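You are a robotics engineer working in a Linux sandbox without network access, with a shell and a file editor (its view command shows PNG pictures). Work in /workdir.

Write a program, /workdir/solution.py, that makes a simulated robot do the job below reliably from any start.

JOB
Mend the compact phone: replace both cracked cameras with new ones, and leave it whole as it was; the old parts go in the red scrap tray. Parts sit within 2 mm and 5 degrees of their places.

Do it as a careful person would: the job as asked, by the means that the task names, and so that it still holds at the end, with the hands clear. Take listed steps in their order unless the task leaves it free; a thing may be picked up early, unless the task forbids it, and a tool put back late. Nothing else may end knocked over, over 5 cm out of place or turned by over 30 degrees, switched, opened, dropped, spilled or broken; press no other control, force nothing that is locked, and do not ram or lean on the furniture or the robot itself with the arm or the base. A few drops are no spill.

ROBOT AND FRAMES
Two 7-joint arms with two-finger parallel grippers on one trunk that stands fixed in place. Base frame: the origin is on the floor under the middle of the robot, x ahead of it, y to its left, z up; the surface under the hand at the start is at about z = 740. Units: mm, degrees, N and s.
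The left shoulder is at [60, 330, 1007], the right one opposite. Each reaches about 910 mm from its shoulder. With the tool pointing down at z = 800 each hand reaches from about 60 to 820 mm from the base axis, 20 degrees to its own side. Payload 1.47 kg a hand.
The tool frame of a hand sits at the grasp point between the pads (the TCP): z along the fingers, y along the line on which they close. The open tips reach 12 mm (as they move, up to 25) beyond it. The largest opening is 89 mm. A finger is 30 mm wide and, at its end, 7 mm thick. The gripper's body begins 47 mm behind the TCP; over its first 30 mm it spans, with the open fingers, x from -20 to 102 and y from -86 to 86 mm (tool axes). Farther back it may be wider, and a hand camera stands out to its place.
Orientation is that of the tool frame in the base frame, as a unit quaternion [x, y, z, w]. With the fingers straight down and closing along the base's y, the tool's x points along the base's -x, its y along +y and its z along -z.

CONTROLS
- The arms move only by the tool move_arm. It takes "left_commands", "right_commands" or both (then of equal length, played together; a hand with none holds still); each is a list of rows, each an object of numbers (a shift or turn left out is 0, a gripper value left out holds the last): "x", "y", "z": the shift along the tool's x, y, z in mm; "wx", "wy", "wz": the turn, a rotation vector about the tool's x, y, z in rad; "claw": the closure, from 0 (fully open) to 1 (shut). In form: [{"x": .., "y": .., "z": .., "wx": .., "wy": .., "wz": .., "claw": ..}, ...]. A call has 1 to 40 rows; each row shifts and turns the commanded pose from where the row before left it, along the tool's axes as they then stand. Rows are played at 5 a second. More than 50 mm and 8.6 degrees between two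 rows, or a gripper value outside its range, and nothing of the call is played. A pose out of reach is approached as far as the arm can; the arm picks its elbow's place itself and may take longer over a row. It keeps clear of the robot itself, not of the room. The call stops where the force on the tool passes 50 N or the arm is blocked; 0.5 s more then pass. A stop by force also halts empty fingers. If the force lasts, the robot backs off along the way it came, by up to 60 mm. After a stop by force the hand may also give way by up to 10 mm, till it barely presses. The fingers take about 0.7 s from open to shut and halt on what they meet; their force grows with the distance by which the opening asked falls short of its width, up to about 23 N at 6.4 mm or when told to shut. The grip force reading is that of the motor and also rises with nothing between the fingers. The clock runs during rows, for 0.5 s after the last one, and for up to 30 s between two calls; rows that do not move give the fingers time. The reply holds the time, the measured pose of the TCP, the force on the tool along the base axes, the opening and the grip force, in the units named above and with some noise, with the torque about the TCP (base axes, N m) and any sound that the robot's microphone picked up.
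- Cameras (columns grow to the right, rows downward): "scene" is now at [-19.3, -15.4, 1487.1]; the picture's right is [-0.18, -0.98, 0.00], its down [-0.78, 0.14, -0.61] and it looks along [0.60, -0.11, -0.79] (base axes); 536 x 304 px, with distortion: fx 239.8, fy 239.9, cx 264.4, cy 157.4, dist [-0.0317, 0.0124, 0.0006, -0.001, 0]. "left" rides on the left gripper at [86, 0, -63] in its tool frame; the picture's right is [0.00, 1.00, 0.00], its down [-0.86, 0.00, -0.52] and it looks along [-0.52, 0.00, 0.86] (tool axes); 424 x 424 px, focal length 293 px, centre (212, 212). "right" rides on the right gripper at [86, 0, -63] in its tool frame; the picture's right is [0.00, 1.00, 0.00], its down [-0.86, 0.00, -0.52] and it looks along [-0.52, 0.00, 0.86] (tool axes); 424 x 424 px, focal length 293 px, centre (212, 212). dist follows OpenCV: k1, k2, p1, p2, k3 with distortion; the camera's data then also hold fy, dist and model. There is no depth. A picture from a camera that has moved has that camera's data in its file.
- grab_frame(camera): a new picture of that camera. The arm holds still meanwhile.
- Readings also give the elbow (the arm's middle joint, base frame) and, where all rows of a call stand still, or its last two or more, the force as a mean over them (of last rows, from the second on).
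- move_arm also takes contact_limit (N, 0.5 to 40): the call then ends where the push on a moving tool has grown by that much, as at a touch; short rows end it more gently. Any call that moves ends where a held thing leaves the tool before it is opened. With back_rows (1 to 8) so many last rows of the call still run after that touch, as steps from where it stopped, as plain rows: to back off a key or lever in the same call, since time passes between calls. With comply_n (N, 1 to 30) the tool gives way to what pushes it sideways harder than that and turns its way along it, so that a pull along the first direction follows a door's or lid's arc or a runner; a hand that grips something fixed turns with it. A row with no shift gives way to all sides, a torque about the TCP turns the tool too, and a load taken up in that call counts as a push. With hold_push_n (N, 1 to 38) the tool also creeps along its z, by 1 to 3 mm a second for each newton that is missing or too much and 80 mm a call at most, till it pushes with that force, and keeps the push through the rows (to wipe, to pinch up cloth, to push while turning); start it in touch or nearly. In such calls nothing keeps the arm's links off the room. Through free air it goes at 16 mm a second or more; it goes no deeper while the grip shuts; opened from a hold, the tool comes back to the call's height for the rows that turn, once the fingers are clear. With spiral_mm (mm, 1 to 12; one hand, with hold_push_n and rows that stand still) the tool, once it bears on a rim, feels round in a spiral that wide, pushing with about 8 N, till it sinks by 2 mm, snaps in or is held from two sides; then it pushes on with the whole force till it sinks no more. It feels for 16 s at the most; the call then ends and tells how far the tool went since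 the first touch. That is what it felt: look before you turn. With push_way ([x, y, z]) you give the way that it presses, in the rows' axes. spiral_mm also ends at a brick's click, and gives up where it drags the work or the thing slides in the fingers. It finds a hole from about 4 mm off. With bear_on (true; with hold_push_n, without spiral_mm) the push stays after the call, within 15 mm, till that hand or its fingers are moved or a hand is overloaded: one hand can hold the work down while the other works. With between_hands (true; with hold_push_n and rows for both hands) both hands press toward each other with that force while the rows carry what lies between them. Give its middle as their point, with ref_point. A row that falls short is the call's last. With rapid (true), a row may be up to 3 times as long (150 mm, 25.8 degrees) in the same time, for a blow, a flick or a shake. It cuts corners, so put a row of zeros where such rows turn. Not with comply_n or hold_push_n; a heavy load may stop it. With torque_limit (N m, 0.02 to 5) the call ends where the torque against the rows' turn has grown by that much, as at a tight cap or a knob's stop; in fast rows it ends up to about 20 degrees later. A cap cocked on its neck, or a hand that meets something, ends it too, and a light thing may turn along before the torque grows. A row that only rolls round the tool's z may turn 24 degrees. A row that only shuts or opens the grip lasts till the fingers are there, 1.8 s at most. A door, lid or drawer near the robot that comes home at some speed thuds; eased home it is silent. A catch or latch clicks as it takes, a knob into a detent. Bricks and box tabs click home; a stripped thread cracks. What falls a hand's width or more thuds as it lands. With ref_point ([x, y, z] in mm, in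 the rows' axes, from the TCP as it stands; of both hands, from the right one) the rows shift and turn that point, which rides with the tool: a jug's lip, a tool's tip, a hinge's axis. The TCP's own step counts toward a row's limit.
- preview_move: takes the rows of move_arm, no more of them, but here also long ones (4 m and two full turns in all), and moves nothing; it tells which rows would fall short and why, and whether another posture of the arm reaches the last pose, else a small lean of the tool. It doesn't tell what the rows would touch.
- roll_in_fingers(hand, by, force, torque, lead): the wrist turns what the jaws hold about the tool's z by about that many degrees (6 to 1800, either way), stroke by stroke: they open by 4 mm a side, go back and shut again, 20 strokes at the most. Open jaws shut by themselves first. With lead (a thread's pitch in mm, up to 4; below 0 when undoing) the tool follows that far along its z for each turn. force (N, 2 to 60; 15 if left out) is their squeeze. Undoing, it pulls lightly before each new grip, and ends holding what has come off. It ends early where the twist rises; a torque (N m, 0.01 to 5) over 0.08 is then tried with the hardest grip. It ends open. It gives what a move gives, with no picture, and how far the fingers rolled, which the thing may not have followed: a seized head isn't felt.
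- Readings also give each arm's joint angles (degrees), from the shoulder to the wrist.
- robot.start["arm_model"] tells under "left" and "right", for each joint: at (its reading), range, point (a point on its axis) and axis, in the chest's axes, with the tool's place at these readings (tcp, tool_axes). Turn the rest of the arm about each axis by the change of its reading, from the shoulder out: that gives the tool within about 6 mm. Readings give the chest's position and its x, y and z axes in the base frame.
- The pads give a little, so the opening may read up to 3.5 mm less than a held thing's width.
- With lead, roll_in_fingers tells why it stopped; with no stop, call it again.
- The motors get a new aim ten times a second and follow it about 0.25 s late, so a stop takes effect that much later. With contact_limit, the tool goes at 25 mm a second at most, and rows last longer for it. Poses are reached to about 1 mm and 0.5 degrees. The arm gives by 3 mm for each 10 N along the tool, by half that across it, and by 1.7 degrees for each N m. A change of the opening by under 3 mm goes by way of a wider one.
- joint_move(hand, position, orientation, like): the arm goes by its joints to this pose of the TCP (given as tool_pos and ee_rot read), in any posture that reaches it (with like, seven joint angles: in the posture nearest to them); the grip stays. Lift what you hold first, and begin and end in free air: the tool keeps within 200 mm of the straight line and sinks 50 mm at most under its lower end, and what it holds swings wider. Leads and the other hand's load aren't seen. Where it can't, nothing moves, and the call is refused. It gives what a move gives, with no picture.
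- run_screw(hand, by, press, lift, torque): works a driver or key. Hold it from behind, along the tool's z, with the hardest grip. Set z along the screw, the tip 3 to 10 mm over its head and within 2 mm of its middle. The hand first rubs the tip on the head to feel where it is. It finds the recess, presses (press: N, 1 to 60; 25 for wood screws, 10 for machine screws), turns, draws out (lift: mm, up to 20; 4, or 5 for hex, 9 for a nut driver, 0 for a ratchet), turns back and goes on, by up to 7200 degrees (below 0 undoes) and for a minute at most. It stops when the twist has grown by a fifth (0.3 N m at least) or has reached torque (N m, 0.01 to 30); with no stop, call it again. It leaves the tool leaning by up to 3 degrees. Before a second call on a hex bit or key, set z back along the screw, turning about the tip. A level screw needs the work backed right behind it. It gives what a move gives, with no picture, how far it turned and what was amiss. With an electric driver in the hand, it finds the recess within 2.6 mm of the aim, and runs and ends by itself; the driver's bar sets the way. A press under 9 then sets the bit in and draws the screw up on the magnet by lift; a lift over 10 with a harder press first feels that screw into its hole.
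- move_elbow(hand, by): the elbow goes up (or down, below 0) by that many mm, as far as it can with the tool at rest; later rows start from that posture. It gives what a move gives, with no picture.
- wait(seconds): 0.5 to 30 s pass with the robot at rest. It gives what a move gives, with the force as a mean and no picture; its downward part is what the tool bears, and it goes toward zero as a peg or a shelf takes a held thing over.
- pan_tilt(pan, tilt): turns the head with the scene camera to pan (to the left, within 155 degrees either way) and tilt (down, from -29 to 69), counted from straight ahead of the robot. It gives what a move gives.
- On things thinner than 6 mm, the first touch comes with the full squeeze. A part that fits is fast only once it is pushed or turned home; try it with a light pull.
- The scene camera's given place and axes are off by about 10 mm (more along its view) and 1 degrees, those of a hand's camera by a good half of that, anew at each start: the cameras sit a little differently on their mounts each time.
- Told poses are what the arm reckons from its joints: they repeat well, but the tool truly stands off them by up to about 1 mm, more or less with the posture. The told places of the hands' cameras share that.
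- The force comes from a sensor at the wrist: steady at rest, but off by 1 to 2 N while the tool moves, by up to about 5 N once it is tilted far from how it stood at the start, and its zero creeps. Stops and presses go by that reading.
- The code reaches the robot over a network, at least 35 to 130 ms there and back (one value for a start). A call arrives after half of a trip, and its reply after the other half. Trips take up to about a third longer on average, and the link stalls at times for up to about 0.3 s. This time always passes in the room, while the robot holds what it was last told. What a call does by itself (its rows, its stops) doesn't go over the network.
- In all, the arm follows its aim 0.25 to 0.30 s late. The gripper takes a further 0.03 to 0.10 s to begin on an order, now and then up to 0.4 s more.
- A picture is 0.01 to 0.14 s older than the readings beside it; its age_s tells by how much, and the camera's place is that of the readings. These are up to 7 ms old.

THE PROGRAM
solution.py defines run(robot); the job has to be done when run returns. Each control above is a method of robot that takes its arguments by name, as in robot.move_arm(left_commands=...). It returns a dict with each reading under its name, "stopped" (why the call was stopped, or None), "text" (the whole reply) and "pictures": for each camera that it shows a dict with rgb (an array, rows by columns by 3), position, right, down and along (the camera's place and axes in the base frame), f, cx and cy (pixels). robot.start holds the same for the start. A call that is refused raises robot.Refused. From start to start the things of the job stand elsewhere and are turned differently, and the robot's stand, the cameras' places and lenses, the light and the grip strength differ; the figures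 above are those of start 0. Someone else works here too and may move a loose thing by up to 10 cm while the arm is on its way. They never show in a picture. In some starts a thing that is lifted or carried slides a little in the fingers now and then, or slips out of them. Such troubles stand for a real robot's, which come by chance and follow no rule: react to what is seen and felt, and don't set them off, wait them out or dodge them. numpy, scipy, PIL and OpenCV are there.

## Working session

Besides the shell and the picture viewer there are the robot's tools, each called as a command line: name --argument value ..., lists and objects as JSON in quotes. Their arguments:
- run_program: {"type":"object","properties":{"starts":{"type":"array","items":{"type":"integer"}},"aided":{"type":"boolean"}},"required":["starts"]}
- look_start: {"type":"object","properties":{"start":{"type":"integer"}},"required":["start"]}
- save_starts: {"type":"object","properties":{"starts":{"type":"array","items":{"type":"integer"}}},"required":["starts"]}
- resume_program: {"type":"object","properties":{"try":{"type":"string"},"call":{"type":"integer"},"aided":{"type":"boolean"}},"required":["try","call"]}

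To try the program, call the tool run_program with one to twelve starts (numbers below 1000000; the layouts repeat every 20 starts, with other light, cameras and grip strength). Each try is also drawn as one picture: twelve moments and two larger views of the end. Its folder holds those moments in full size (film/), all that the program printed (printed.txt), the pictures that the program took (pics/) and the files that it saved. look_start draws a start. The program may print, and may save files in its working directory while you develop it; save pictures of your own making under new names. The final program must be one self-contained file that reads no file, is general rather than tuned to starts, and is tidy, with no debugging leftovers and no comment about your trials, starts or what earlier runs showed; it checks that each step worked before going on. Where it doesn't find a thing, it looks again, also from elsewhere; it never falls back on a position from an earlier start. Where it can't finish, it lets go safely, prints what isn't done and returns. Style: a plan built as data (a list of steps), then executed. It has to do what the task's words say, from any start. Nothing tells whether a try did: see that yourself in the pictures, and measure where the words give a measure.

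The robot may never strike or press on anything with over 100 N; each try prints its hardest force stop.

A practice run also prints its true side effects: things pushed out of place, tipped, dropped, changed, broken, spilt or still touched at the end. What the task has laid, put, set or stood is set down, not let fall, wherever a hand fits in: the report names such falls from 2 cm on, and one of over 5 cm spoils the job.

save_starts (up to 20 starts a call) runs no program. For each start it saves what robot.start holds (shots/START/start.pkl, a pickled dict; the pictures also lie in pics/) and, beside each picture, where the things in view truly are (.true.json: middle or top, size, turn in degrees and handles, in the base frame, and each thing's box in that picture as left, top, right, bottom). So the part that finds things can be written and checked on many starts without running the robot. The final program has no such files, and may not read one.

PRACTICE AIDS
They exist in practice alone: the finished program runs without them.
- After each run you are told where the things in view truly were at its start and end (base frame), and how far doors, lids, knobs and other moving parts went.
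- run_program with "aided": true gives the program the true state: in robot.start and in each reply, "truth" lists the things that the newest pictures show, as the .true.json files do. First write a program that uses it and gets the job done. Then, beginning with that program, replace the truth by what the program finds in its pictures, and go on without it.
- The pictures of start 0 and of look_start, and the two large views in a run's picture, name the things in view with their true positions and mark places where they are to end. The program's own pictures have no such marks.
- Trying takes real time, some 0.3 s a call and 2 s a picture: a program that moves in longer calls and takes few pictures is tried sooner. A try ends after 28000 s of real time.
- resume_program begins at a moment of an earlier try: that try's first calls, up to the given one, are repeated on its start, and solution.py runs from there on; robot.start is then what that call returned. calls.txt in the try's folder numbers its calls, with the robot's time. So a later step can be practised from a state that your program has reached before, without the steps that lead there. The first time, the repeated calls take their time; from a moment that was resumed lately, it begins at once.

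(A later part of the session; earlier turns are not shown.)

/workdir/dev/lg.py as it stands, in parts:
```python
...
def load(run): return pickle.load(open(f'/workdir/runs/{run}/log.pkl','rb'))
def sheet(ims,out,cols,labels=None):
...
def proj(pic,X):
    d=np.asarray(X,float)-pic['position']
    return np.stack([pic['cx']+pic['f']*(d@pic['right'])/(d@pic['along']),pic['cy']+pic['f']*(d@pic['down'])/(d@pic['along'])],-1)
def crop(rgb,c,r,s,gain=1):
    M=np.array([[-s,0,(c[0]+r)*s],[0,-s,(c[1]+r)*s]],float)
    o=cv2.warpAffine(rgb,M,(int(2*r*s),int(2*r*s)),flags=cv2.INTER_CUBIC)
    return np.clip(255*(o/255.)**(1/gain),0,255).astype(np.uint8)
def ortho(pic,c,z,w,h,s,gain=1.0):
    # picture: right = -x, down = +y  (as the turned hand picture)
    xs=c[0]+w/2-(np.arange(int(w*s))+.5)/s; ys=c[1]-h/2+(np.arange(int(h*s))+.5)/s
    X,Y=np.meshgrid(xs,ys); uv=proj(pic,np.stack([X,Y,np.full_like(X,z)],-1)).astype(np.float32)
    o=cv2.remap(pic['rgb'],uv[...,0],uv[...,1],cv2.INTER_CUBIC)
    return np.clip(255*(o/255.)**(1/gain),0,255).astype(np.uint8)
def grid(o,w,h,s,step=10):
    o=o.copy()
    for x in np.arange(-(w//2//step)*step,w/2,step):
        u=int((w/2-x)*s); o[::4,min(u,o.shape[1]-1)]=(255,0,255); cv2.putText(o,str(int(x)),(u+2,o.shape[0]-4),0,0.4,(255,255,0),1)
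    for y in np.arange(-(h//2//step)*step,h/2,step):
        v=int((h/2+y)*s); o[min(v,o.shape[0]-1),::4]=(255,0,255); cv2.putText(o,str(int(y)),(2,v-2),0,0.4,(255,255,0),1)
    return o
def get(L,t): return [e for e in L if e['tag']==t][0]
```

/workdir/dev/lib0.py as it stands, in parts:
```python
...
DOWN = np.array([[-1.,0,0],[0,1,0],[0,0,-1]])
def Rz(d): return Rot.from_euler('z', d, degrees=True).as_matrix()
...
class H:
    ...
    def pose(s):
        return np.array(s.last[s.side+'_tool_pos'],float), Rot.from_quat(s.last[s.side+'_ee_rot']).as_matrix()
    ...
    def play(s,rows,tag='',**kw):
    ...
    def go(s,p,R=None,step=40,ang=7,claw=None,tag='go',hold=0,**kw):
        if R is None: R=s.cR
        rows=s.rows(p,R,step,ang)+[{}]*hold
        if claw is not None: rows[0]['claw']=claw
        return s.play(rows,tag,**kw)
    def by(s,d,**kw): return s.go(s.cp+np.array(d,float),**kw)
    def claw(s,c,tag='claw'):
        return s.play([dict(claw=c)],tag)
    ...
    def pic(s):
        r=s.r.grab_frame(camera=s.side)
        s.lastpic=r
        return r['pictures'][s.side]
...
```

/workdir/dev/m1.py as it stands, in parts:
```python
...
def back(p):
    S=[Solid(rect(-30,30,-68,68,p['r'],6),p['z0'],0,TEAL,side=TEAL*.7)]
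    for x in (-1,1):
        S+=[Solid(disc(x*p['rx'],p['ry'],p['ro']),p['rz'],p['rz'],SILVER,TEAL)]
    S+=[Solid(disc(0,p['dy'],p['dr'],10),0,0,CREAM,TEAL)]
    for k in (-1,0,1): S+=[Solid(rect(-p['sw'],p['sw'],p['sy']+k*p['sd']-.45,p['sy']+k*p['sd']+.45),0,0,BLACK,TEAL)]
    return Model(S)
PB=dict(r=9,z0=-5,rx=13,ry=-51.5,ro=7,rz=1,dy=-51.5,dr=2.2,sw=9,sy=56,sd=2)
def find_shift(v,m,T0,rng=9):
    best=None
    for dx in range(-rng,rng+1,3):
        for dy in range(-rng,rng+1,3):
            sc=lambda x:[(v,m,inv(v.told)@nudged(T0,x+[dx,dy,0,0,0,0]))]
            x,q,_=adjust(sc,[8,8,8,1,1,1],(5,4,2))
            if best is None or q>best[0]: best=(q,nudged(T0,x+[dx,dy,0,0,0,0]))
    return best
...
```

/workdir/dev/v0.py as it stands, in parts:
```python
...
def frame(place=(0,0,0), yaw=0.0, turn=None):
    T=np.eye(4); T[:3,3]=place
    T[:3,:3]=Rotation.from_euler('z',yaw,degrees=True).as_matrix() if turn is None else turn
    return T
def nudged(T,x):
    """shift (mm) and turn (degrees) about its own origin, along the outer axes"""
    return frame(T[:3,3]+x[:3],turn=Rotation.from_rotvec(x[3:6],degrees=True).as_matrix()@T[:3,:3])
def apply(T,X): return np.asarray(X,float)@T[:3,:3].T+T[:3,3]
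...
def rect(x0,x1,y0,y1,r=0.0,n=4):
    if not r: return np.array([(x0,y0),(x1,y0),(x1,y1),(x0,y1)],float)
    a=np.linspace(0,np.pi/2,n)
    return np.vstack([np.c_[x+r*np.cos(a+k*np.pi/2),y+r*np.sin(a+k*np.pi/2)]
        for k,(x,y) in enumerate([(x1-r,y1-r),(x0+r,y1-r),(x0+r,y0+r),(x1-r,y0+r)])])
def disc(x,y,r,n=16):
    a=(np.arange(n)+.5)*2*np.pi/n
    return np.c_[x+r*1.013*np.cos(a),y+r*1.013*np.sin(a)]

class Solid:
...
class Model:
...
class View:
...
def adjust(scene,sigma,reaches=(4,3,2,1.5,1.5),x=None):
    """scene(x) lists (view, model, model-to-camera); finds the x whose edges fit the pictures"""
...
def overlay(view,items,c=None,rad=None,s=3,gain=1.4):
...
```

View /tmp/s.png

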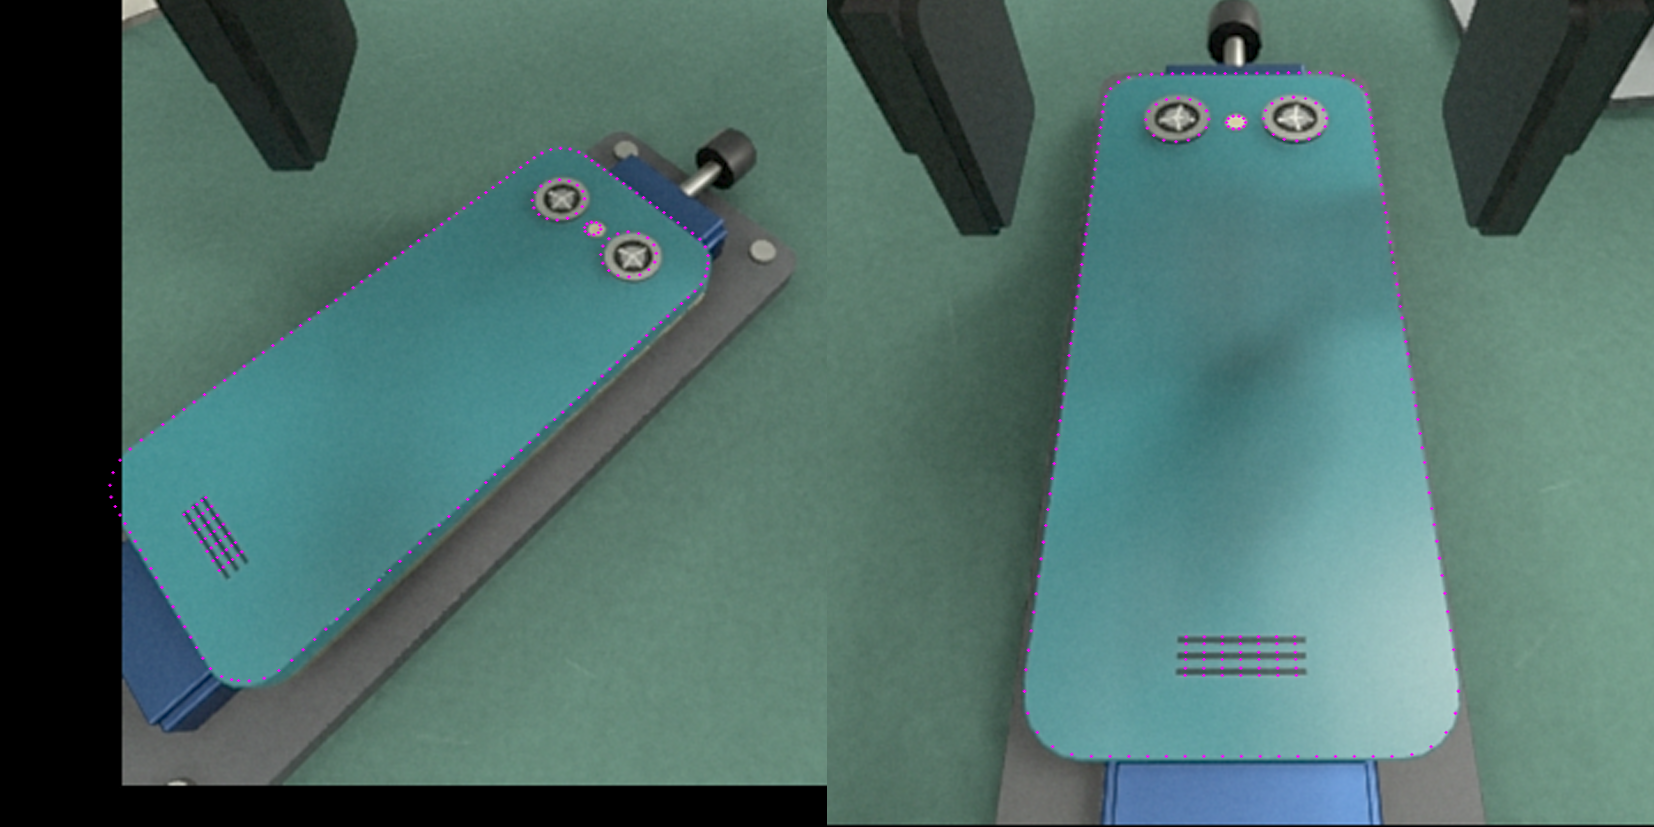

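```bash
cd /workdir; cat > dev/m2.py <<'E'
from m1 import *
from scipy.optimize import least_squares
PS=[(580,-50),(630,-100),(680,-50),(680,50)]
LOGS=[load(f'012_start{s}') for s in range(4)]
def tcp(e): return frame(e['p'],turn=e['R'])
MOUNT0=frame([86,0,-63],turn=Rotation.from_matrix(np.array([[0,1,0],[-.856,0,-.517],[-.517,0,.856]]).T).as_matrix())
def fingers_mask(v,gap):
    dark=cv2.blur(v.rgb,(3,3)); m=(dark.max(2)<48).astype(np.uint8); m[:225]=0
    n,lab=cv2.connectedComponents(m); keep=np.isin(lab,[k for k in np.unique(lab[-3:]) if k])
    v.free=1-cv2.dilate(keep.astype(np.uint8),np.ones((9,9))).astype(np.float32)
if __name__=='__main__':
    e=get(LOGS[0],'cal1'); print(inv(tcp(e))@View(e['pic']).told)
    PB['z0']=-7.5; m=back(PB); mounts=[]
    for s in range(4):
        obs=[]
        for t in ('cal1','cal2','cal3','back_hover','survey2'):
            v=View(get(LOGS[s],t)['pic']); fingers_mask(v,0)
            best=None
            for dz in (0,-6):
                q,T=find_shift(v,m,frame([*PS[s],774+dz]),6)
                x,q,i=adjust(lambda x:[(v,m,inv(v.told)@nudged(T,x))],[8,8,8,3,3,3],(3,2,1.5,1.5)); T=nudged(T,x)
                if best is None or q>best[0]: best=(q,T)
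            q,T=best
            D=inv(v.told)@frame([*PS[s],774])@inv(T)@v.told
            x=np.r_[D[:3,3],Rotation.from_matrix(D[:3,:3]).as_rotvec(degrees=True)]
            print(s,t,round(q,2),x); obs.append((q,x))
        mounts.append(np.median([x for q,x in obs if q>0.7],0))
    np.save('/tmp/mounts.npy',mounts); print(np.array(mounts))
E
cd dev; time python3 m2.py
```

```text
[[ -0.    -0.86  -0.52  87.04]
 [  1.    -0.     0.    -0.73]
 [ -0.    -0.52   0.86 -62.82]
 [  0.     0.     0.     1.  ]]
0 cal1 0.77 [ 3.54  2.98 -9.12  0.52 -1.42 -1.3 ]
0 cal2 0.82 [-4.58 -1.36 -9.58 -0.42  0.66 -1.11]
0 cal3 0.87 [-6.57  0.87 -8.13  0.48  1.57 -0.32]
0 back_hover 0.81 [-3.    0.65 -9.1   0.24  0.37 -0.98]
0 survey2 0.85 [  6.22  -3.32 -12.49  -0.87  -1.56  -1.32]
1 cal1 0.79 [12.02  4.32 -9.1  -0.15 -1.67 -0.66]
1 cal2 0.81 [ 3.77  0.34 -9.62 -1.05  0.09 -0.49]
1 cal3 0.87 [ 3.57  2.43 -8.96 -0.17  0.55  0.19]
1 back_hover 0.83 [ 8.75  2.1  -9.01 -0.37 -1.34 -0.91]
1 survey2 0.87 [ 14.46  -1.35 -12.04  -1.36  -2.08  -0.71]
2 cal1 0.79 [ 6.72 -1.62 -6.05  0.45 -1.46 -0.67]
2 cal2 0.77 [-0.72 -4.25 -5.84 -0.52  0.03 -0.76]
2 cal3 0.89 [-3.01 -2.29 -5.3   0.47  1.12  0.12]
2 back_hover 0.81 [ 0.23 -1.97 -5.91  0.58 -0.04 -0.54]
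2 survey2 0.87 [ 8.04 -6.78 -8.41 -0.81 -1.5  -0.72]
3 cal1 0.77 [ 6.15  4.98 -1.92  0.6  -1.57 -0.25]
3 cal2 0.83 [-0.99  4.18 -1.29 -0.33  0.62 -0.11]
3 cal3 0.8 [ 0.73  4.61 -1.99  0.27 -0.03 -0.08]
3 back_hover 0.77 [-0.39  5.37 -1.36  0.49  0.48  0.15]
3 survey2 0.87 [ 7.53  1.39 -3.8  -0.65 -1.37 -0.35]
[[-3.    0.65 -9.12  0.24  0.37 -1.11]
 [ 8.75  2.1  -9.1  -0.37 -1.34 -0.66]
 [ 0.23 -2.29 -5.91  0.45 -0.04 -0.67]
 [ 0.73  4.61 -1.92  0.27 -0.03 -0.11]]
real	0m9.121s
user	0m8.839s
sys	0m0.274s
```

```bash
cd /workdir/dev; python3 - <<'E'
from m2 import *
np.set_printoptions(precision=4)
print({k:v for k,v in get(LOGS[0],'cal1')['pic'].items() if k!='rgb'})
for s in (0,1,2,3,4,5):
    st=pickle.load(open(f'../shots/{s}/start.pkl','rb'))
    for h in ('right','left'):
        T=frame(st[h+'_tool_pos'],turn=Rotation.from_quat(st[h+'_ee_rot']).as_matrix())
        M=inv(T)@View(st['pictures'][h]).told
        print(s,h,M[:3,3],M[:3,2])
for s in range(4):
    D=[];
    for e in LOGS[s]:
        if e['cam']=='right':
            M=inv(tcp(e))@View(e['pic']).told; D.append(np.r_[M[:3,3],M[:3,2]])
    D=np.array(D); print(np.median(D,0),D.std(0))
    print([ (e['tag'],np.round(d[:3]-np.median(D,0)[:3],1).tolist()) for e,d in zip([e for e in LOGS[s] if e['cam']=='right'],D) if np.abs(d[:3]-np.median(D,0)[:3]).max()>0.7][:8])
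E
```

```text
{'position': array([497.8, -29.6, 912.2]), 'right': array([ 0.7067,  0.7076, -0.001 ]), 'down': array([ 0.6079, -0.6063,  0.5127]), 'along': array([ 0.3622, -0.3629, -0.8586]), 'f': 293.4, 'cx': 212.0, 'cy': 212.0, 'age_s': 0.021}
0 right [ 87.1759   0.1255 -62.3745] [-0.5163 -0.0012  0.8564]
0 left [ 85.8259  -0.3715 -63.1285] [-0.5175 -0.0002  0.8557]
1 right [ 86.3  -0.9 -62.9] [-0.5167 -0.0013  0.8562]
1 left [ 85.8   0.  -63. ] [-0.5173 -0.0009  0.8558]
2 right [ 85.4  -1.2 -62.8] [-0.5173 -0.0018  0.8558]
2 left [ 86.2   0.9 -63.4] [-0.5177 -0.0021  0.8556]
3 right [ 84.875   -0.2    -62.5699] [-0.5176  0.0006  0.8556]
3 left [ 86.7   0.5 -63.3] [-0.5182  0.0004  0.8552]
4 right [ 85.6  -0.5 -62.8] [-0.5183 -0.002   0.8552]
4 left [ 86.3758   0.3804 -63.1719] [-0.518  -0.002   0.8554]
5 right [ 85.0986   0.7702 -62.4   ] [-0.5176  0.0003  0.8556]
5 left [ 86.6  -0.1 -63.2] [-0.517  -0.0007  0.856 ]
[ 86.1697  -0.9783 -62.6869  -0.5178  -0.0001   0.8555] [0.3099 0.2206 0.2859 0.0008 0.0009 0.0005]
[('cal1', [0.9, 0.2, -0.1]), ('old0_left', [-0.7, 0.1, 0.9]), ('old1_carried', [-1.3, -1.1, 1.8]), ('old1_down', [-0.8, 0.1, -0.3])]
[ 85.322   -0.1263 -62.7798  -0.5185   0.0006   0.8551] [0.2144 0.316  0.2059 0.0009 0.0008 0.0005]
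[('survey1', [0.4, -0.8, -0.2]), ('old0_carried', [0.0, 0.9, -0.2]), ('new0_hover', [0.3, -0.8, 0.2]), ('new1_lifted', [0.3, -0.7, 0.0]), ('end', [-0.3, 0.4, -1.0])]
[ 85.2058   0.744  -62.4991  -0.5182  -0.0004   0.8553] [0.4463 0.3359 0.2167 0.0008 0.001  0.0005]
[('survey1', [-0.4, -1.4, 0.5]), ('cal1', [0.3, -1.1, 0.1]), ('cal2', [0.7, 0.3, -0.2]), ('old0_carried', [2.9, -1.5, -0.3]), ('new1_hover', [0.9, 0.4, -0.1]), ('new1_at', [1.2, 0.2, -0.4]), ('new1_gripped', [1.2, 0.2, -0.4]), ('new1_lifted', [1.0, 0.3, -0.3])]
[ 85.9025   1.3329 -62.5051  -0.5162   0.0009   0.8565] [0.2612 0.2362 0.2299 0.0007 0.0009 0.0004]
[('survey1', [-0.7, -1.0, -0.1]), ('cal1', [-0.8, -0.4, -0.5]), ('cal2', [1.3, -0.0, 0.2])]
```

```bash
cd /workdir/dev; cat > m3.py <<'E'
from m2 import *
import functools
def local(x): return nudged(np.eye(4),x)
def bundle(builders,params,sig,obs,D0,E0=None,reaches=(4,3,2,1.5,1.5),pe=(0.4,0.08),ds=(10,2)):
    """obs: (start, tag, model name, pose in base or tool)"""
    names=list(sig); keys=sorted({(s,t) for s,t,*_ in obs}); views={}
    for s,t in keys:
        v=views[s,t]=View(get(LOGS[s],t)['pic']); fingers_mask(v,0)
    @functools.lru_cache(200)
    def mod(name,vals): return builders[name]({**params,**dict(zip(names,vals))})
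    n=len(names); ns=len(LOGS)
    @functools.lru_cache(5000)
    def cam(k,a,b): return inv(local(np.array(b))@frame(-views[k].told[:3,3])@views[k].told@local(np.array(a)))@frame(-views[k].told[:3,3])
    def scene(x):
        vals=tuple(params[k]+x[i] for i,k in enumerate(names)); out=[]
        for s,t,name,T in obs:
            j=n+6*ns+6*keys.index((s,t))
            out.append((views[s,t],mod(name,vals),cam((s,t),tuple(x[n+6*s:n+6*s+6]),tuple(x[j:j+6]))@T))
        return out
    x0=np.r_[np.zeros(n),np.ravel(D0),np.zeros(6*len(keys))]
    x,q,info=adjust(scene,np.r_[[sig[k] for k in names],([ds[0]]*3+[ds[1]]*3)*ns,([pe[0]]*3+[pe[1]]*3)*len(keys)],reaches,x0)
    sd=np.sqrt(np.diag(inv(info['H'])))
    print('q',round(q,3),{k:(round(params[k]+x[i],2),round(sd[i],2)) for i,k in enumerate(names)})
    D=x[n:n+6*ns].reshape(-1,6); E=x[n+6*ns:].reshape(-1,6); print(D); print('pose err rms',np.sqrt((E**2).mean(0)))
    return {**params,**{k:params[k]+x[i] for i,k in enumerate(names)}},D,scene(x)
def back(p):
    z=p['top']
    S=[Solid(rect(-p['w'],p['w'],-p['l'],p['l'],p['r'],6),z+p['z0'],z,TEAL,side=TEAL*.7)]
    for x in (-1,1):
        S+=[Solid(disc(x*p['rx'],p['ry'],p['ro']),z+p['rz'],z+p['rz'],SILVER,TEAL)]
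    S+=[Solid(disc(0,p['dy'],p['dr'],10),z,z,CREAM,TEAL)]
    for k in (-1,0,1): S+=[Solid(rect(-p['sw'],p['sw'],p['sy']+k*p['sd']-p['st'],p['sy']+k*p['sd']+p['st']),z,z,BLACK,TEAL)]
    return Model(S,2.7)
if __name__=='__main__':
    D0=np.load('/tmp/mounts.npy')
    PB.update(top=774,w=30,l=68,z0=-7.5,st=.45)
    obs=[(s,t,'back',frame([*PS[s],0])) for s in range(4) for t in ('cal1','cal2','cal3','back_hover','survey2','back_at','survey1')]
    D0[:,:2]=[[0,1],[7,2.5],[2,-2.5],[2,4.5]]; D0[:,3:5]=0
    p,D,sc=bundle(dict(back=back),PB,dict(top=.1),obs,D0,(9,7,6,5,4,3,2))
    p,D,sc=bundle(dict(back=back),p,{k:1 for k in PB},obs,D,(3,2,1.5,1.5))
    pickle.dump((p,D),open('/tmp/b1.pkl','wb'))
    sheet([overlay(v,[(m,T)],rad=170,s=2.4) for v,m,T in (sc[0],sc[9])],'/tmp/s.png',2)
E
sed -i 's/obs,D0,(9,7/obs,D0,reaches=(9,7/; s/obs,D,(3,2,1.5/obs,D,reaches=(3,2,1.5/' m3.py; time python3 m3.py
```

```text
q 0.764 {'top': (np.float64(774.0), np.float64(0.1))}
[[-2.34  1.17 -8.94  0.32  0.16 -1.01]
 [ 7.82  2.63 -9.66 -0.31 -0.72 -0.48]
 [ 0.61 -2.13 -5.7   0.37  0.02 -0.52]
 [ 1.28  5.3  -1.19  0.46 -0.1  -0.13]]
pose err rms [0.51 0.4  0.42 0.06 0.07 0.04]
q 0.927 {'r': (np.float64(9.03), np.float64(0.05)), 'z0': (np.float64(-10.6), np.float64(0.09)), 'rx': (np.float64(13.06), np.float64(0.02)), 'ry': (np.float64(-52.18), np.float64(0.06)), 'ro': (np.float64(7.15), np.float64(0.01)), 'rz': (np.float64(1.48), np.float64(0.05)), 'dy': (np.float64(-52.29), np.float64(0.07)), 'dr': (np.float64(2.18), np.float64(0.02)), 'sw': (np.float64(9.0), np.float64(1.0)), 'sy': (np.float64(55.86), np.float64(0.06)), 'sd': (np.float64(2.01), np.float64(0.01)), 'top': (np.float64(773.72), np.float64(0.98)), 'w': (np.float64(30.03), np.float64(0.04)), 'l': (np.float64(68.18), np.float64(0.07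)), 'st': (np.float64(0.42), np.float64(0.01))}
[[-3.01  0.92 -8.99  0.21  0.3  -0.92]
 [ 6.58  2.53 -9.27 -0.4  -0.43 -0.33]
 [-0.24 -2.15 -5.68  0.35  0.22 -0.39]
 [ 0.43  5.16 -1.29  0.36  0.09 -0.04]]
pose err rms [0.35 0.31 0.13 0.04 0.04 0.02]
real	0m7.737s
user	0m8.376s
sys	0m0.607s
```

```bash
cd /workdir/dev; cat >> m3.py <<'E'
def calpic(s,t,D):
    e=get(LOGS[s],t); pic=dict(e['pic']); C=View(pic).told@local(D[s])
    pic.update(position=C[:3,3],right=C[:3,0],down=C[:3,1],along=C[:3,2],cx=211.5,cy=211.5); return pic
E
python3 - <<'E'
from m3 import *
p,D=pickle.load(open('/tmp/b1.pkl','rb'))
ims=[grid(ortho(calpic(0,t,D),np.array(PS[0])+[0,-40],z,80,100,7,1.3),80,100,7,5) for t,z in (('ant_hover',772),('empty',767),('new1_pressed',770))]
ims+=[grid(ortho(calpic(0,t,D),np.array(PS[0])+[0,y],z,80,100,7,1.3),80,100,7,5) for t,z,y in (('ant_at',772,30),('old0_hover',770,-40),('cal3',774,-40))]
sheet(ims,'/tmp/s.png',3)
E
```

```text
(no output)
```

View /tmp/s.png

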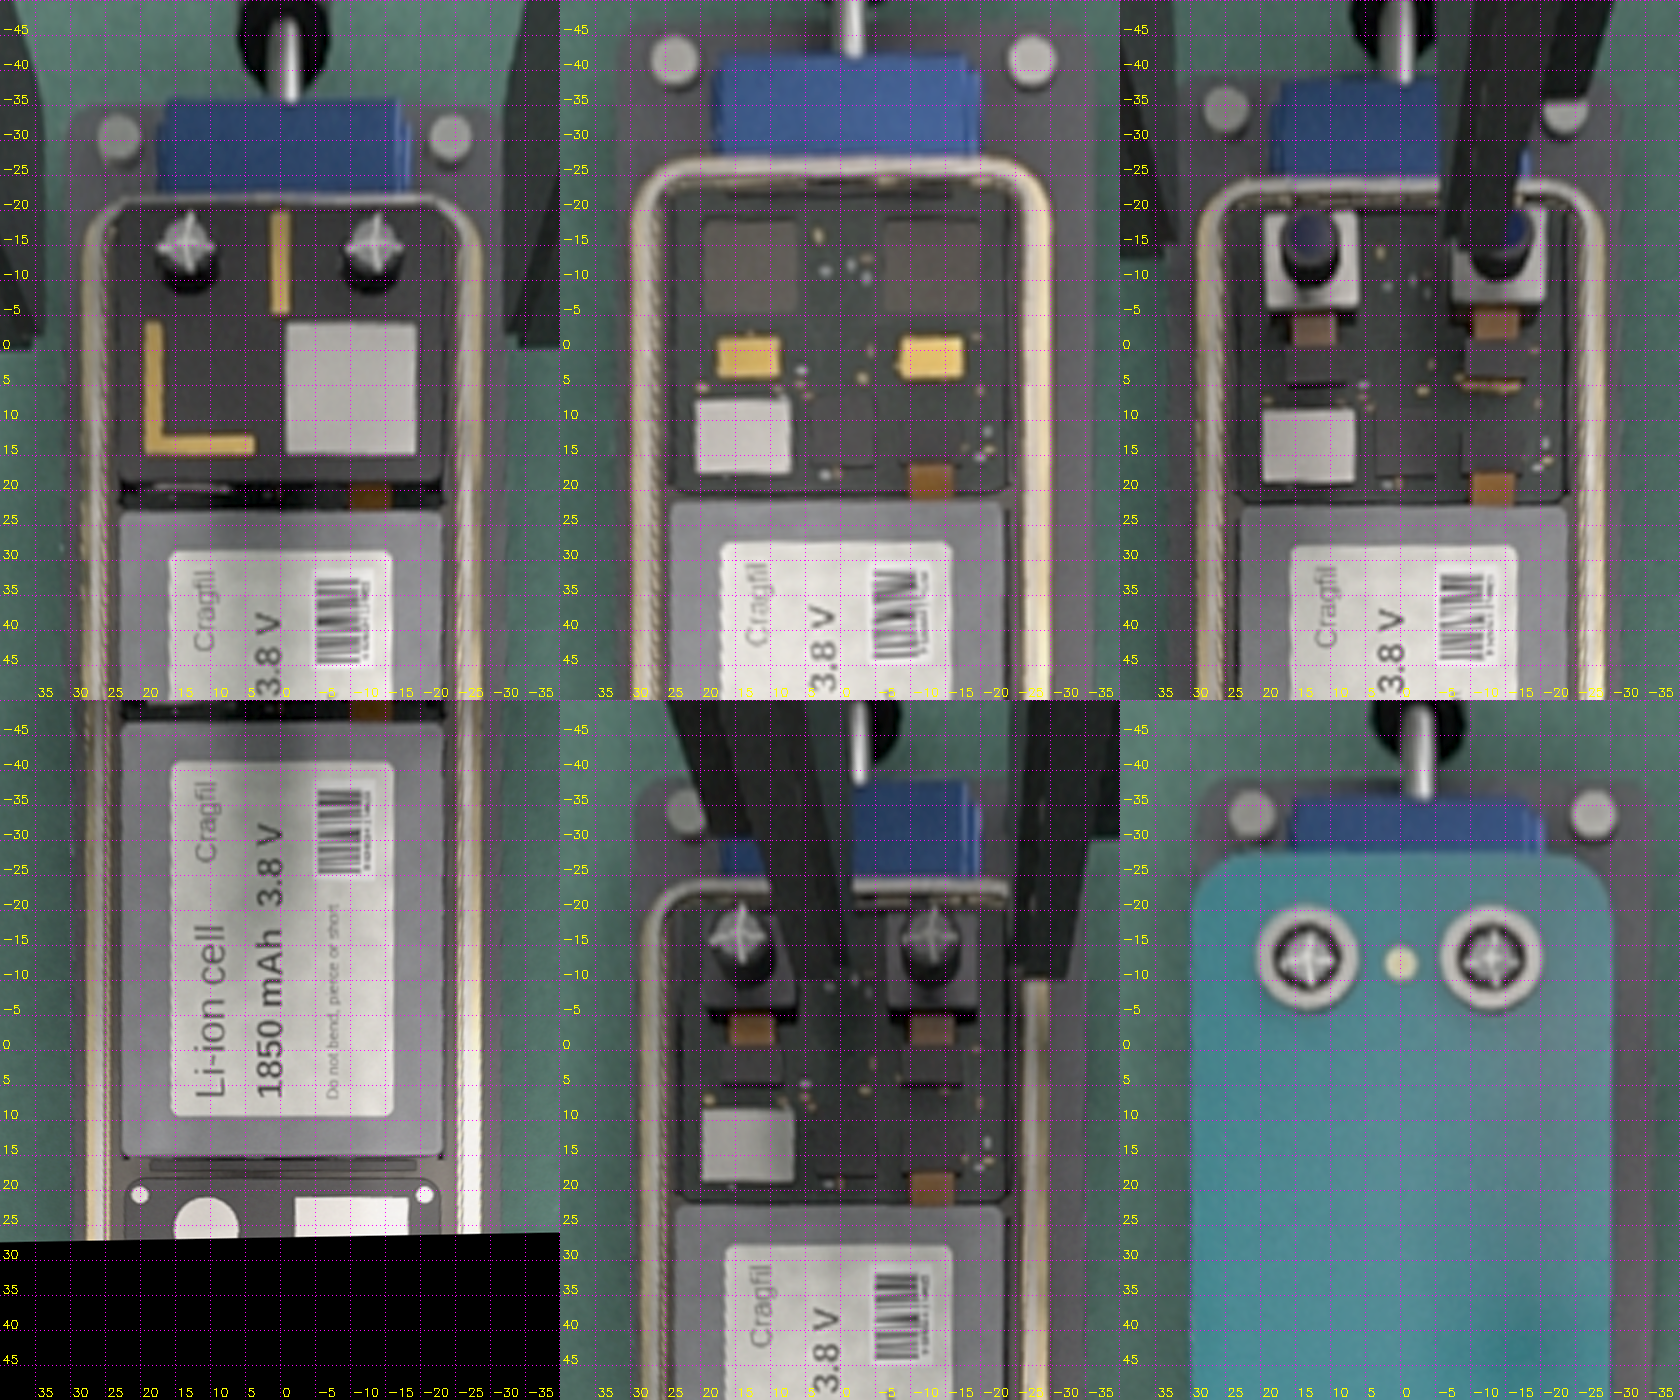

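```bash
cd /workdir/dev; python3 - <<'E'
from m3 import *
p,D=pickle.load(open('/tmp/b1.pkl','rb'))
ims=[]
for s in (0,3):
  for t,y,g in (('fing89',44.4,2.2),('fing50',25,2.2)):
    pic=calpic(s,t,D); e=get(LOGS[s],t); Tt=View(e['pic']).told@inv(MOUNT0)
    sc=6; xs=-30+(np.arange(60*sc)+.5)/sc; zs=-30+(np.arange(70*sc)+.5)/sc
    X,Z=np.meshgrid(xs,zs); sg=-1 if t=='fing89' else 1
    uv=proj(pic,apply(Tt,np.stack([X,np.full_like(X,-y),Z],-1))).astype(np.float32)
    o=cv2.remap(pic['rgb'],uv[...,0],uv[...,1],cv2.INTER_CUBIC); o=(255*(o/255.)**(1/g)).astype(np.uint8)
    for k in range(0,70,10): o[k*sc,::4]=(255,0,255); o[::4,min(k*sc,359)]=(255,0,255)
    ims.append(o)
for s,t in ((0,'fing89'),(0,'fing50'),(0,'fing14'),(3,'fing14')):
    rgb=get(LOGS[s],t)['pic']['rgb']; c={'fing89':(345,300),'fing50':(285,280),'fing14':(212,280)}[t]
    ims.append(crop(rgb,c,52,4,2.2))
sheet(ims,'/tmp/s.png',4)
E
```

```text
(no output)
```

View /tmp/s.png

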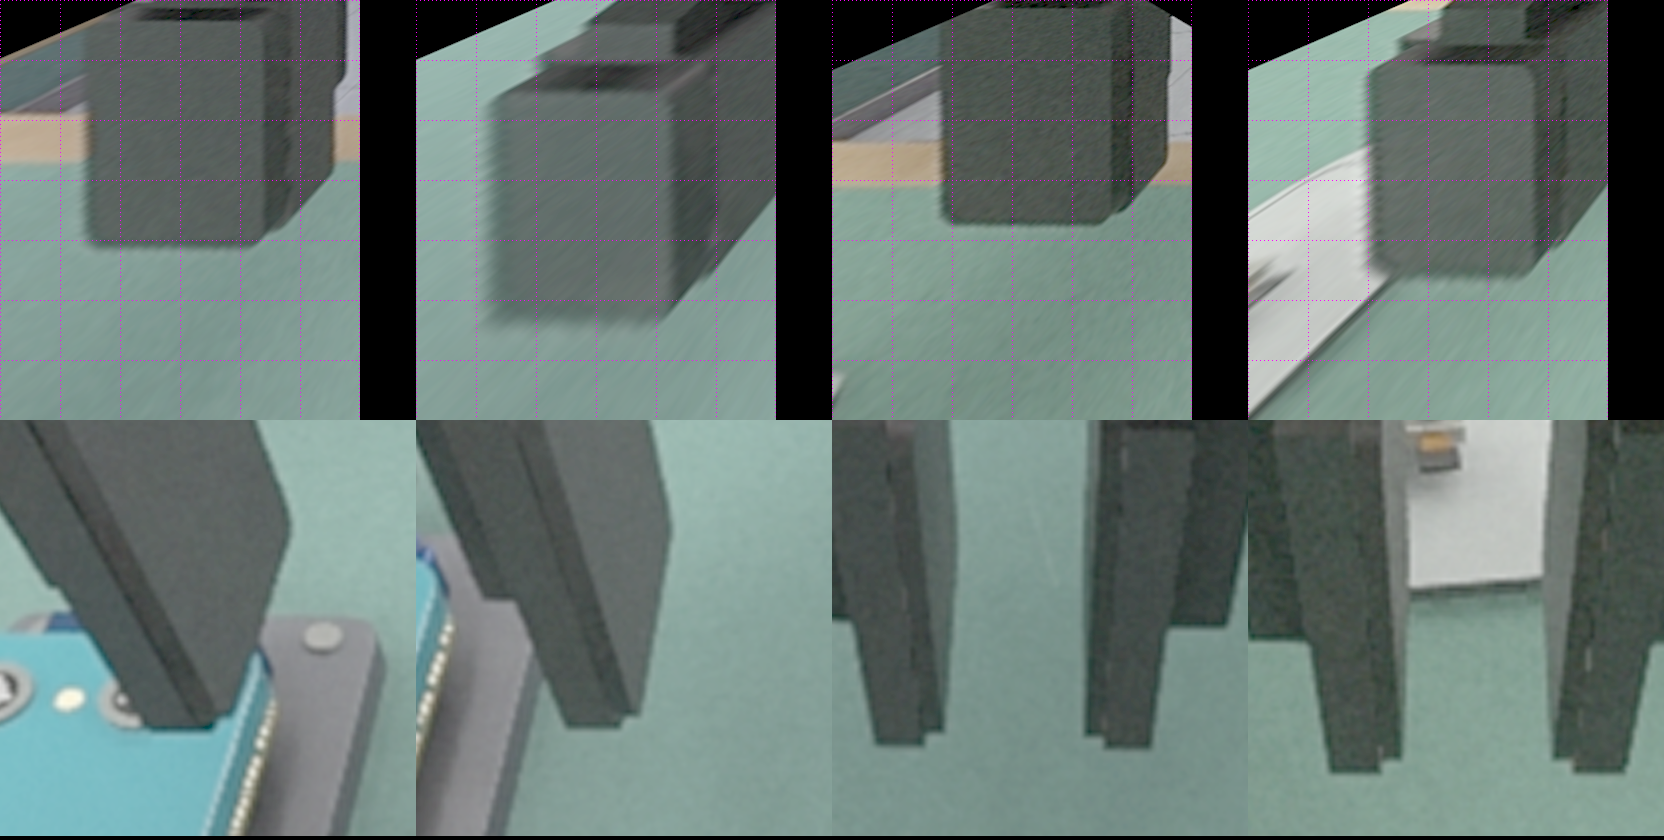

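```bash
cd /workdir/dev; cat > m4.py <<'E'
from m3 import *
WHITE=np.array([215,215,200.]); GREY=np.array([115,115,115.]); ORANGE=np.array([130,85,45.])
def ant(p):
    z=p['az']
    S=[Solid(rect(-23,23,p['ay0'],p['ay1'],2,2),z-1.5,z,BLACK,edges=None),
       Solid(rect(-p['bw'],p['bw'],p['by0'],p['by1']),z,z,GOLD,BLACK),
       Solid(np.array([(p['lx0'],p['ly1']),(p['lx0'],p['ly1']-p['lw']),(p['lx1']-p['lw'],p['ly1']-p['lw']),(p['lx1']-p['lw'],p['ly0']),(p['lx1'],p['ly0']),(p['lx1'],p['ly1'])]),z,z,GOLD,BLACK),
       Solid(rect(p['qx0'],p['qx1'],p['qy0'],p['qy1']),z,z,SILVER,BLACK)]
    return Model(S+inner(p,False),2.3)
def inner(p,full=True):
    S=[Solid(rect(-p['Lw'],p['Lw'],p['Ly0'],p['Ly1'],1.2,2),p['Lz'],p['Lz'],WHITE,GREY),
       Solid(rect(-p['Bw'],p['Bw'],p['By0'],p['By1'],1.2,2),p['Lz'],p['Lz'],GREY,BLACK)]
    if full: S+=[Solid(rect(p['cx0'],p['cx1'],p['cy0'],p['cy1']),p['cz'],p['cz'],SILVER,BLACK)]
    return S
def opened(p): return Model(inner(p),2.3)
def empty(p): return Model(inner(p)+[Solid(rect(k*13-p['gw'],k*13+p['gw'],p['gy0'],p['gy1']),p['gz'],p['gz'],GOLD,BLACK) for k in (-1,1)],2.3)
PA=dict(az=772,ay0=-61.5,ay1=-21,bw=1.2,by0=-60,by1=-45.3,lx0=4,lx1=19.5,lw=2.5,ly0=-44,ly1=-25,qx0=-19.3,qx1=-.6,qy0=-43.8,qy1=-25.2,
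  Lw=16,Ly0=-11.5,Ly1=39,Lz=772,Bw=23,By0=-17,By1=45,cx0=6.5,cx1=20,cy0=-33,cy1=-22.5,cz=768,gw=4.4,gy0=-41.7,gy1=-36.2,gz=767)
if __name__=='__main__':
    p,D=pickle.load(open('/tmp/b1.pkl','rb')); p.update(PA); p.update(top=774,w=30,l=68,rx=13,z0=-8)
    obs=[(s,t,'back',frame([*PS[s],0])) for s in range(4) for t in ('cal1','cal2','cal3','back_hover','back_at')]
    obs+=[(s,t,'ant',frame([*PS[s],0])) for s in range(4) for t in ('ant_hover','ant_at')]
    obs+=[(s,t,'opened',frame([*PS[s],0])) for s in range(4) for t in ('old0_hover','old1_at','new1_pressed')]
    obs+=[(s,t,'empty',frame([*PS[s],0])) for s in (0,1,3) for t in ('empty',)]
    B=dict(back=back,ant=ant,opened=opened,empty=empty)
    sig={k:1.5 for k in list(PA)+['ry','ro','rz','dy','sy','z0'] if k not in('ay0','ay1')}
    p,D,sc=bundle(B,p,sig,obs,D,reaches=(4,3,3,2,1.5,1.5))
    pickle.dump((p,D),open('/tmp/b2.pkl','wb'))
    sheet([overlay(v,[(m,T)],rad=150,s=2.7) for v,m,T in (sc[20],sc[-1])],'/tmp/s.png',2)
E
sed -i "s/(round(params\[k\]+x\[i\],2),round(sd\[i\],2))/'%.2f~%.2f'%(params[k]+x[i],sd[i])/" m3.py; time python3 m4.py
```

```text
q 0.928 {'az': '772.01~0.53', 'bw': '1.22~0.04', 'by0': '-59.68~0.53', 'by1': '-45.27~0.46', 'lx0': '3.83~0.12', 'lx1': '19.32~0.10', 'lw': '2.40~0.05', 'ly0': '-43.78~0.46', 'ly1': '-25.21~0.35', 'qx0': '-19.31~0.11', 'qx1': '-0.82~0.05', 'qy0': '-43.71~0.44', 'qy1': '-25.22~0.35', 'Lw': '15.98~0.05', 'Ly0': '-11.56~0.19', 'Ly1': '39.22~0.13', 'Lz': '771.60~0.33', 'Bw': '23.03~0.07', 'By0': '-17.18~0.20', 'By1': '44.90~0.13', 'cx0': '6.94~0.04', 'cx1': '20.15~0.07', 'cy0': '-32.31~0.25', 'cy1': '-22.12~0.22', 'cz': '768.77~0.37', 'gw': '4.21~0.06', 'gy0': '-41.46~0.27', 'gy1': '-36.13~0.26', 'gz': '767.81~0.46', 'ry': '-52.11~0.05', 'ro': '7.13~0.01', 'rz': '1.46~0.05',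 'dy': '-52.23~0.04', 'sy': '55.71~0.02', 'z0': '-10.05~0.12'}
[[-2.82  1.34 -8.93  0.34  0.29 -0.95]
 [ 6.62  2.89 -9.24 -0.29 -0.43 -0.35]
 [-0.02 -1.81 -5.65  0.46  0.11 -0.44]
 [ 0.62  5.54 -1.16  0.41  0.01 -0.07]]
pose err rms [0.31 0.26 0.11 0.03 0.03 0.02]
real	0m14.125s
user	0m14.906s
sys	0m0.657s
```

View /tmp/s.png

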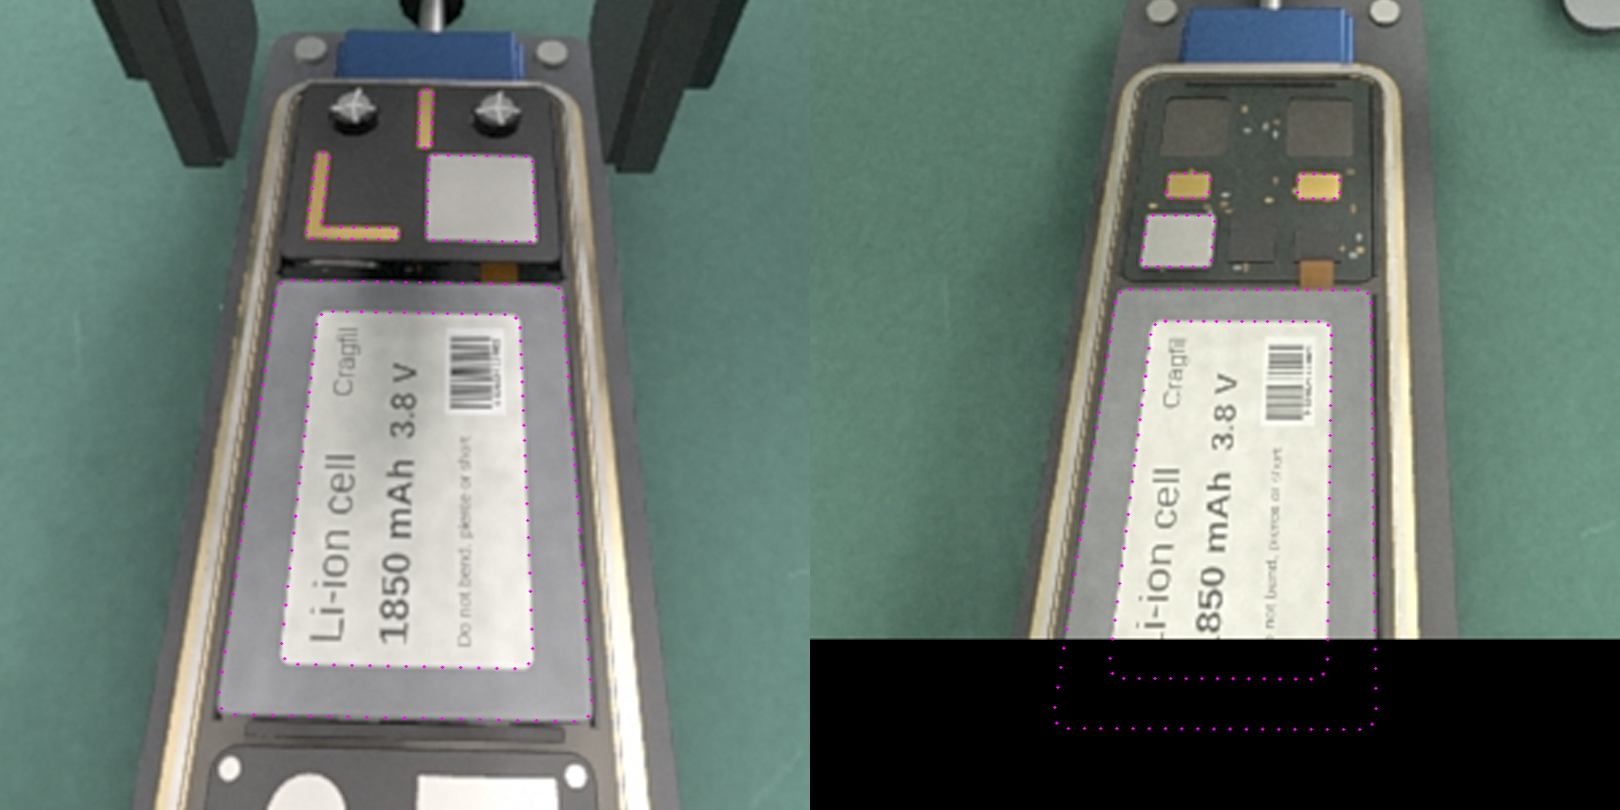

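```bash
cd /workdir; cat > dev/e9.py <<'E'
def err(h,p): return h.pose()[0]-np.array(p)
def quiet(h): h.show=lambda *a:None
def run(robot):
    h=H(robot,'right'); l=H(robot,'left'); quiet(h); quiet(l)
    l.go([330,430,1050],DOWN)
    R=Rz(-90)@DOWN
    h.go([380,-380,1020],Rz(-45)@DOWN)
    G=np.array([640.,-100,850])
    def jm(p,R):
        t=h.last['clock']
        h.last=robot.joint_move(hand='right',position=[float(v) for v in p],orientation=[float(v) for v in Rot.from_matrix(R).as_quat()],like=h.last['right_joint angles'])
        h.cp=np.array(p,float); h.cR=R
        print('jm',err(h,p),'dt %.1f'%(h.last['clock']-t),h.last['right_joint angles'])
    h.go(G+[0,0,20],R); print('go',err(h,G+[0,0,20]),h.last['right_joint angles'])
    jm(G+[0,0,20],R); print(h.last['text'][:300].replace('\n',' | '))
    for k in range(2): h.play([{}]); print('  hold',err(h,G+[0,0,20]))
    for d in ([80,0,0],[-80,0,0],[0,80,0],[0,-80,0]):
        h.go(G+d+[0,0,20],R); h.go(G+[0,0,20],R); e=[err(h,G+[0,0,20])]
        h.play([{}]); e.append(err(h,G+[0,0,20]))
        h.go(G+[0,0,6],R,step=7); e.append(err(h,G+[0,0,6]))
        h.go(G+[0,0,3],R,step=.7); e.append(err(h,G+[0,0,3]))
        h.go(G,R,step=.7,contact_limit=3); e.append(err(h,G))
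        rows=[]
        for a in (1.5,1,.6,.3):
            rows+=[dict(x=a,y=a),dict(x=-2*a,y=-2*a),dict(x=a,y=a)]
        h.play(rows); e.append(err(h,G))
        print(d,*e)
    for ax in (0,1):
        out=[]
        for s in [.3]*6+[-.3]*8:
            d=np.zeros(3); d[ax]=s; h.by(d); out.append(err(h,h.cp)[ax])
        print('steps',ax,np.array(out))
    # guarded stop: where is the commanded pose afterwards
    G=np.array([440.,0,780]); h.claw(1); h.go(G+[0,0,50],R); h.go(G,R,hold=1); print('over mat',err(h,G))
    for k in range(3):
        h.go(G-[0,0,10],R,step=3); h.play([dict(z=.7)]*14,contact_limit=2); z=h.pose()[0]; print('touch',z-G,h.last['right_wrist_force'],h.last['stopped'])
        h.cp=np.r_[G[:2],z[2]]
        h.go(G,R,step=3,hold=1); print('back',err(h,G))
    h.go(G-[0,0,10],R,step=3); h.play([dict(z=.7)]*14,contact_limit=2); z=h.pose()[0]; h.cp=np.r_[G[:2],z[2]]
    for k in range(8):
        h.play([dict(z=.7),{},{}]); print('push',h.pose()[0]-z,h.last['right_wrist_force'])
    h.go(G,R,step=3,hold=1); print('back',err(h,G))
    jm(G,R)
E
cat dev/lib0.py dev/e9.py > solution.py
```

```text
(no output)
```

run_program --starts '[4]' --aided true

```text
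start 4: the program ran to its end; ended at 118 s after 86 calls; force stops 0; side effects: none; picture: runs/013_start4/film.png
truly, at the start (base frame, mm): fresh camera middle [599.0, -277.0, 755.0], turned -124.0 degrees; fresh camera middle [640.0, -305.0, 755.0], turned -124.0 degrees; back cover middle [630.0, -50.0, 771.0], turned -90.0 degrees; cracked camera middle [617.0, -97.0, 771.0], turned -90.0 degrees; cracked camera middle [643.0, -97.0, 771.0], turned -90.0 degrees; mend scrap top [680.0, 185.0, 744.0], turned -90.0 degrees; spares board middle [617.0, -295.0, 745.0], turned -124.0 degrees; compact phone leaflet middle [882.0, -130.0, 873.0], turned -78.0 degrees; red scrap tray middle [680.0, 185.0, 750.0], turned -90.0 degrees
truly, at the end (base frame, mm): back cover middle [630.0, -50.0, 771.0], turned -90.0 degrees; mend scrap top [680.0, 185.0, 744.0], turned -90.0 degrees; red scrap tray middle [680.0, 185.0, 750.0], turned -90.0 degrees; spares board middle [617.0, -295.0, 745.0], turned -124.0 degrees; front cover middle [538.0, 460.0, 749.0], turned -90.0 degrees; screen window middle [620.0, 428.0, 752.0], turned -90.0 degrees; number keypad middle [620.0, 496.0, 754.0], turned -90.0 degrees; fascia parts board middle [610.0, 460.0, 745.0], turned -90.0 degrees; back shell middle [525.0, 665.0, 745.0], turned -90.0 degrees
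go [ 0.9 -0.4  0.9] [48.1, 41.1, -36.8, 82.6, 25.5, 65.1, -82.6]
jm [-0.6  0.   0.2] dt 0.9 [46.9, 40.1, -34.7, 83.3, 23.9, 64.2, -81.9]
clock: 9.0 | left_tool_pos: [329.8, 429.3, 1050.2] | left_ee_rot: [0.001, 1.0, 0.001, 0.001] | left_wrist_force: [0.2, -0.2, -0.1] | left_wrist_torque: [0.03, 0.03, 0.01] | left_finger_gap: 88.8 | left_finger_force: 0.1 | left_joint angles: [41.0, -54.6, -38.1, 134.1, -30.4, 93.3, -165.5] | left_elbow: [-80.9, 495.
  hold [0.4 0.3 0.1]
  hold [0.4 0.3 0.1]
[80, 0, 0] [0. 0. 0.] [-0.2 -0.2 -0.5] [-0.3 -0.4 -0.5] [-0.3 -0.2  0. ] [-0.4  0.   0. ] [-0.4  0.   0.2]
[-80, 0, 0] [ 0.  -0.6 -0.6] [-0.3 -0.2 -0.2] [-0.3 -0.3  0.3] [-0.2 -0.1 -0.4] [ 0.1 -0.1 -0.3] [ 0.   0.2 -0.1]
[0, 80, 0] [-0.5 -0.2  0.1] [-0.4  0.2  0. ] [0.1 0.  0.6] [-0.3 -0.2 -0.1] [-0.3 -0.2  0.5] [-0.4  0.2  0.4]
[0, -80, 0] [-0.5 -0.5  0.3] [-0.4 -0.5  0.4] [0.  0.4 0.4] [-0.4  0.6  0.2] [-0.5  0.3 -0.2] [-0.4  0.3  0.2]
steps 0 [-0.7  0.  -0.3 -0.6  0.4  0.   0.3 -0.8 -0.4 -0.1  0.2 -0.6 -0.2  0.1]
steps 1 [-0.2 -0.5  0.4  0.1 -0.2  0.6  0.8 -0.1  0.3  0.6 -0.3  0.1  0.4 -0.3]
over mat [-0.1 -0.3  0. ]
touch [  0.1   0.5 -15.5] [0.2, 0.1, 0.4] stopped in row 11 (right hand): the force on the tool changed by as much as was asked; the commanded pose now lies on the row's line, as far along as the tool got
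back [ 0.2  0.2 -0.5]
touch [  0.    0.1 -15.5] [0.3, -0.1, 0.5] stopped in row 11 (right hand): the force on the tool changed by as much as was asked; the commanded pose now lies on the row's line, as far along as the tool got
back [-0.2  0.1  0. ]
touch [  0.2  -0.1 -15.6] [0.2, 0.0, 0.6] stopped in row 10 (right hand): the force on the tool changed by as much as was asked; the commanded pose now lies on the row's line, as far along as the tool got
back [ 0.1 -0.3 -0.4]
push [0.2 0.  0. ] [-0.2, -0.5, 3.1]
push [0.2 0.  0. ] [-0.1, -0.3, 3.0]
push [ 0.2  0.  -0.1] [-1.2, -1.3, 5.6]
push [ 0.2  0.  -0.1] [-2.1, -1.9, 7.6]
push [ 0.2  0.  -0.1] [-2.0, -1.9, 7.8]
push [ 0.2  0.  -0.1] [-3.0, -2.7, 10.0]
push [ 0.2  0.  -0.1] [-3.8, -3.5, 12.2]
push [ 0.2  0.  -0.1] [-3.8, -3.4, 12.2]
back [-0.3  0.9 -0.1]
jm [-0.2  0.6 -0.2] dt 0.9 [68.7, 26.0, -28.4, 120.0, 19.4, 38.5, -62.6]
```

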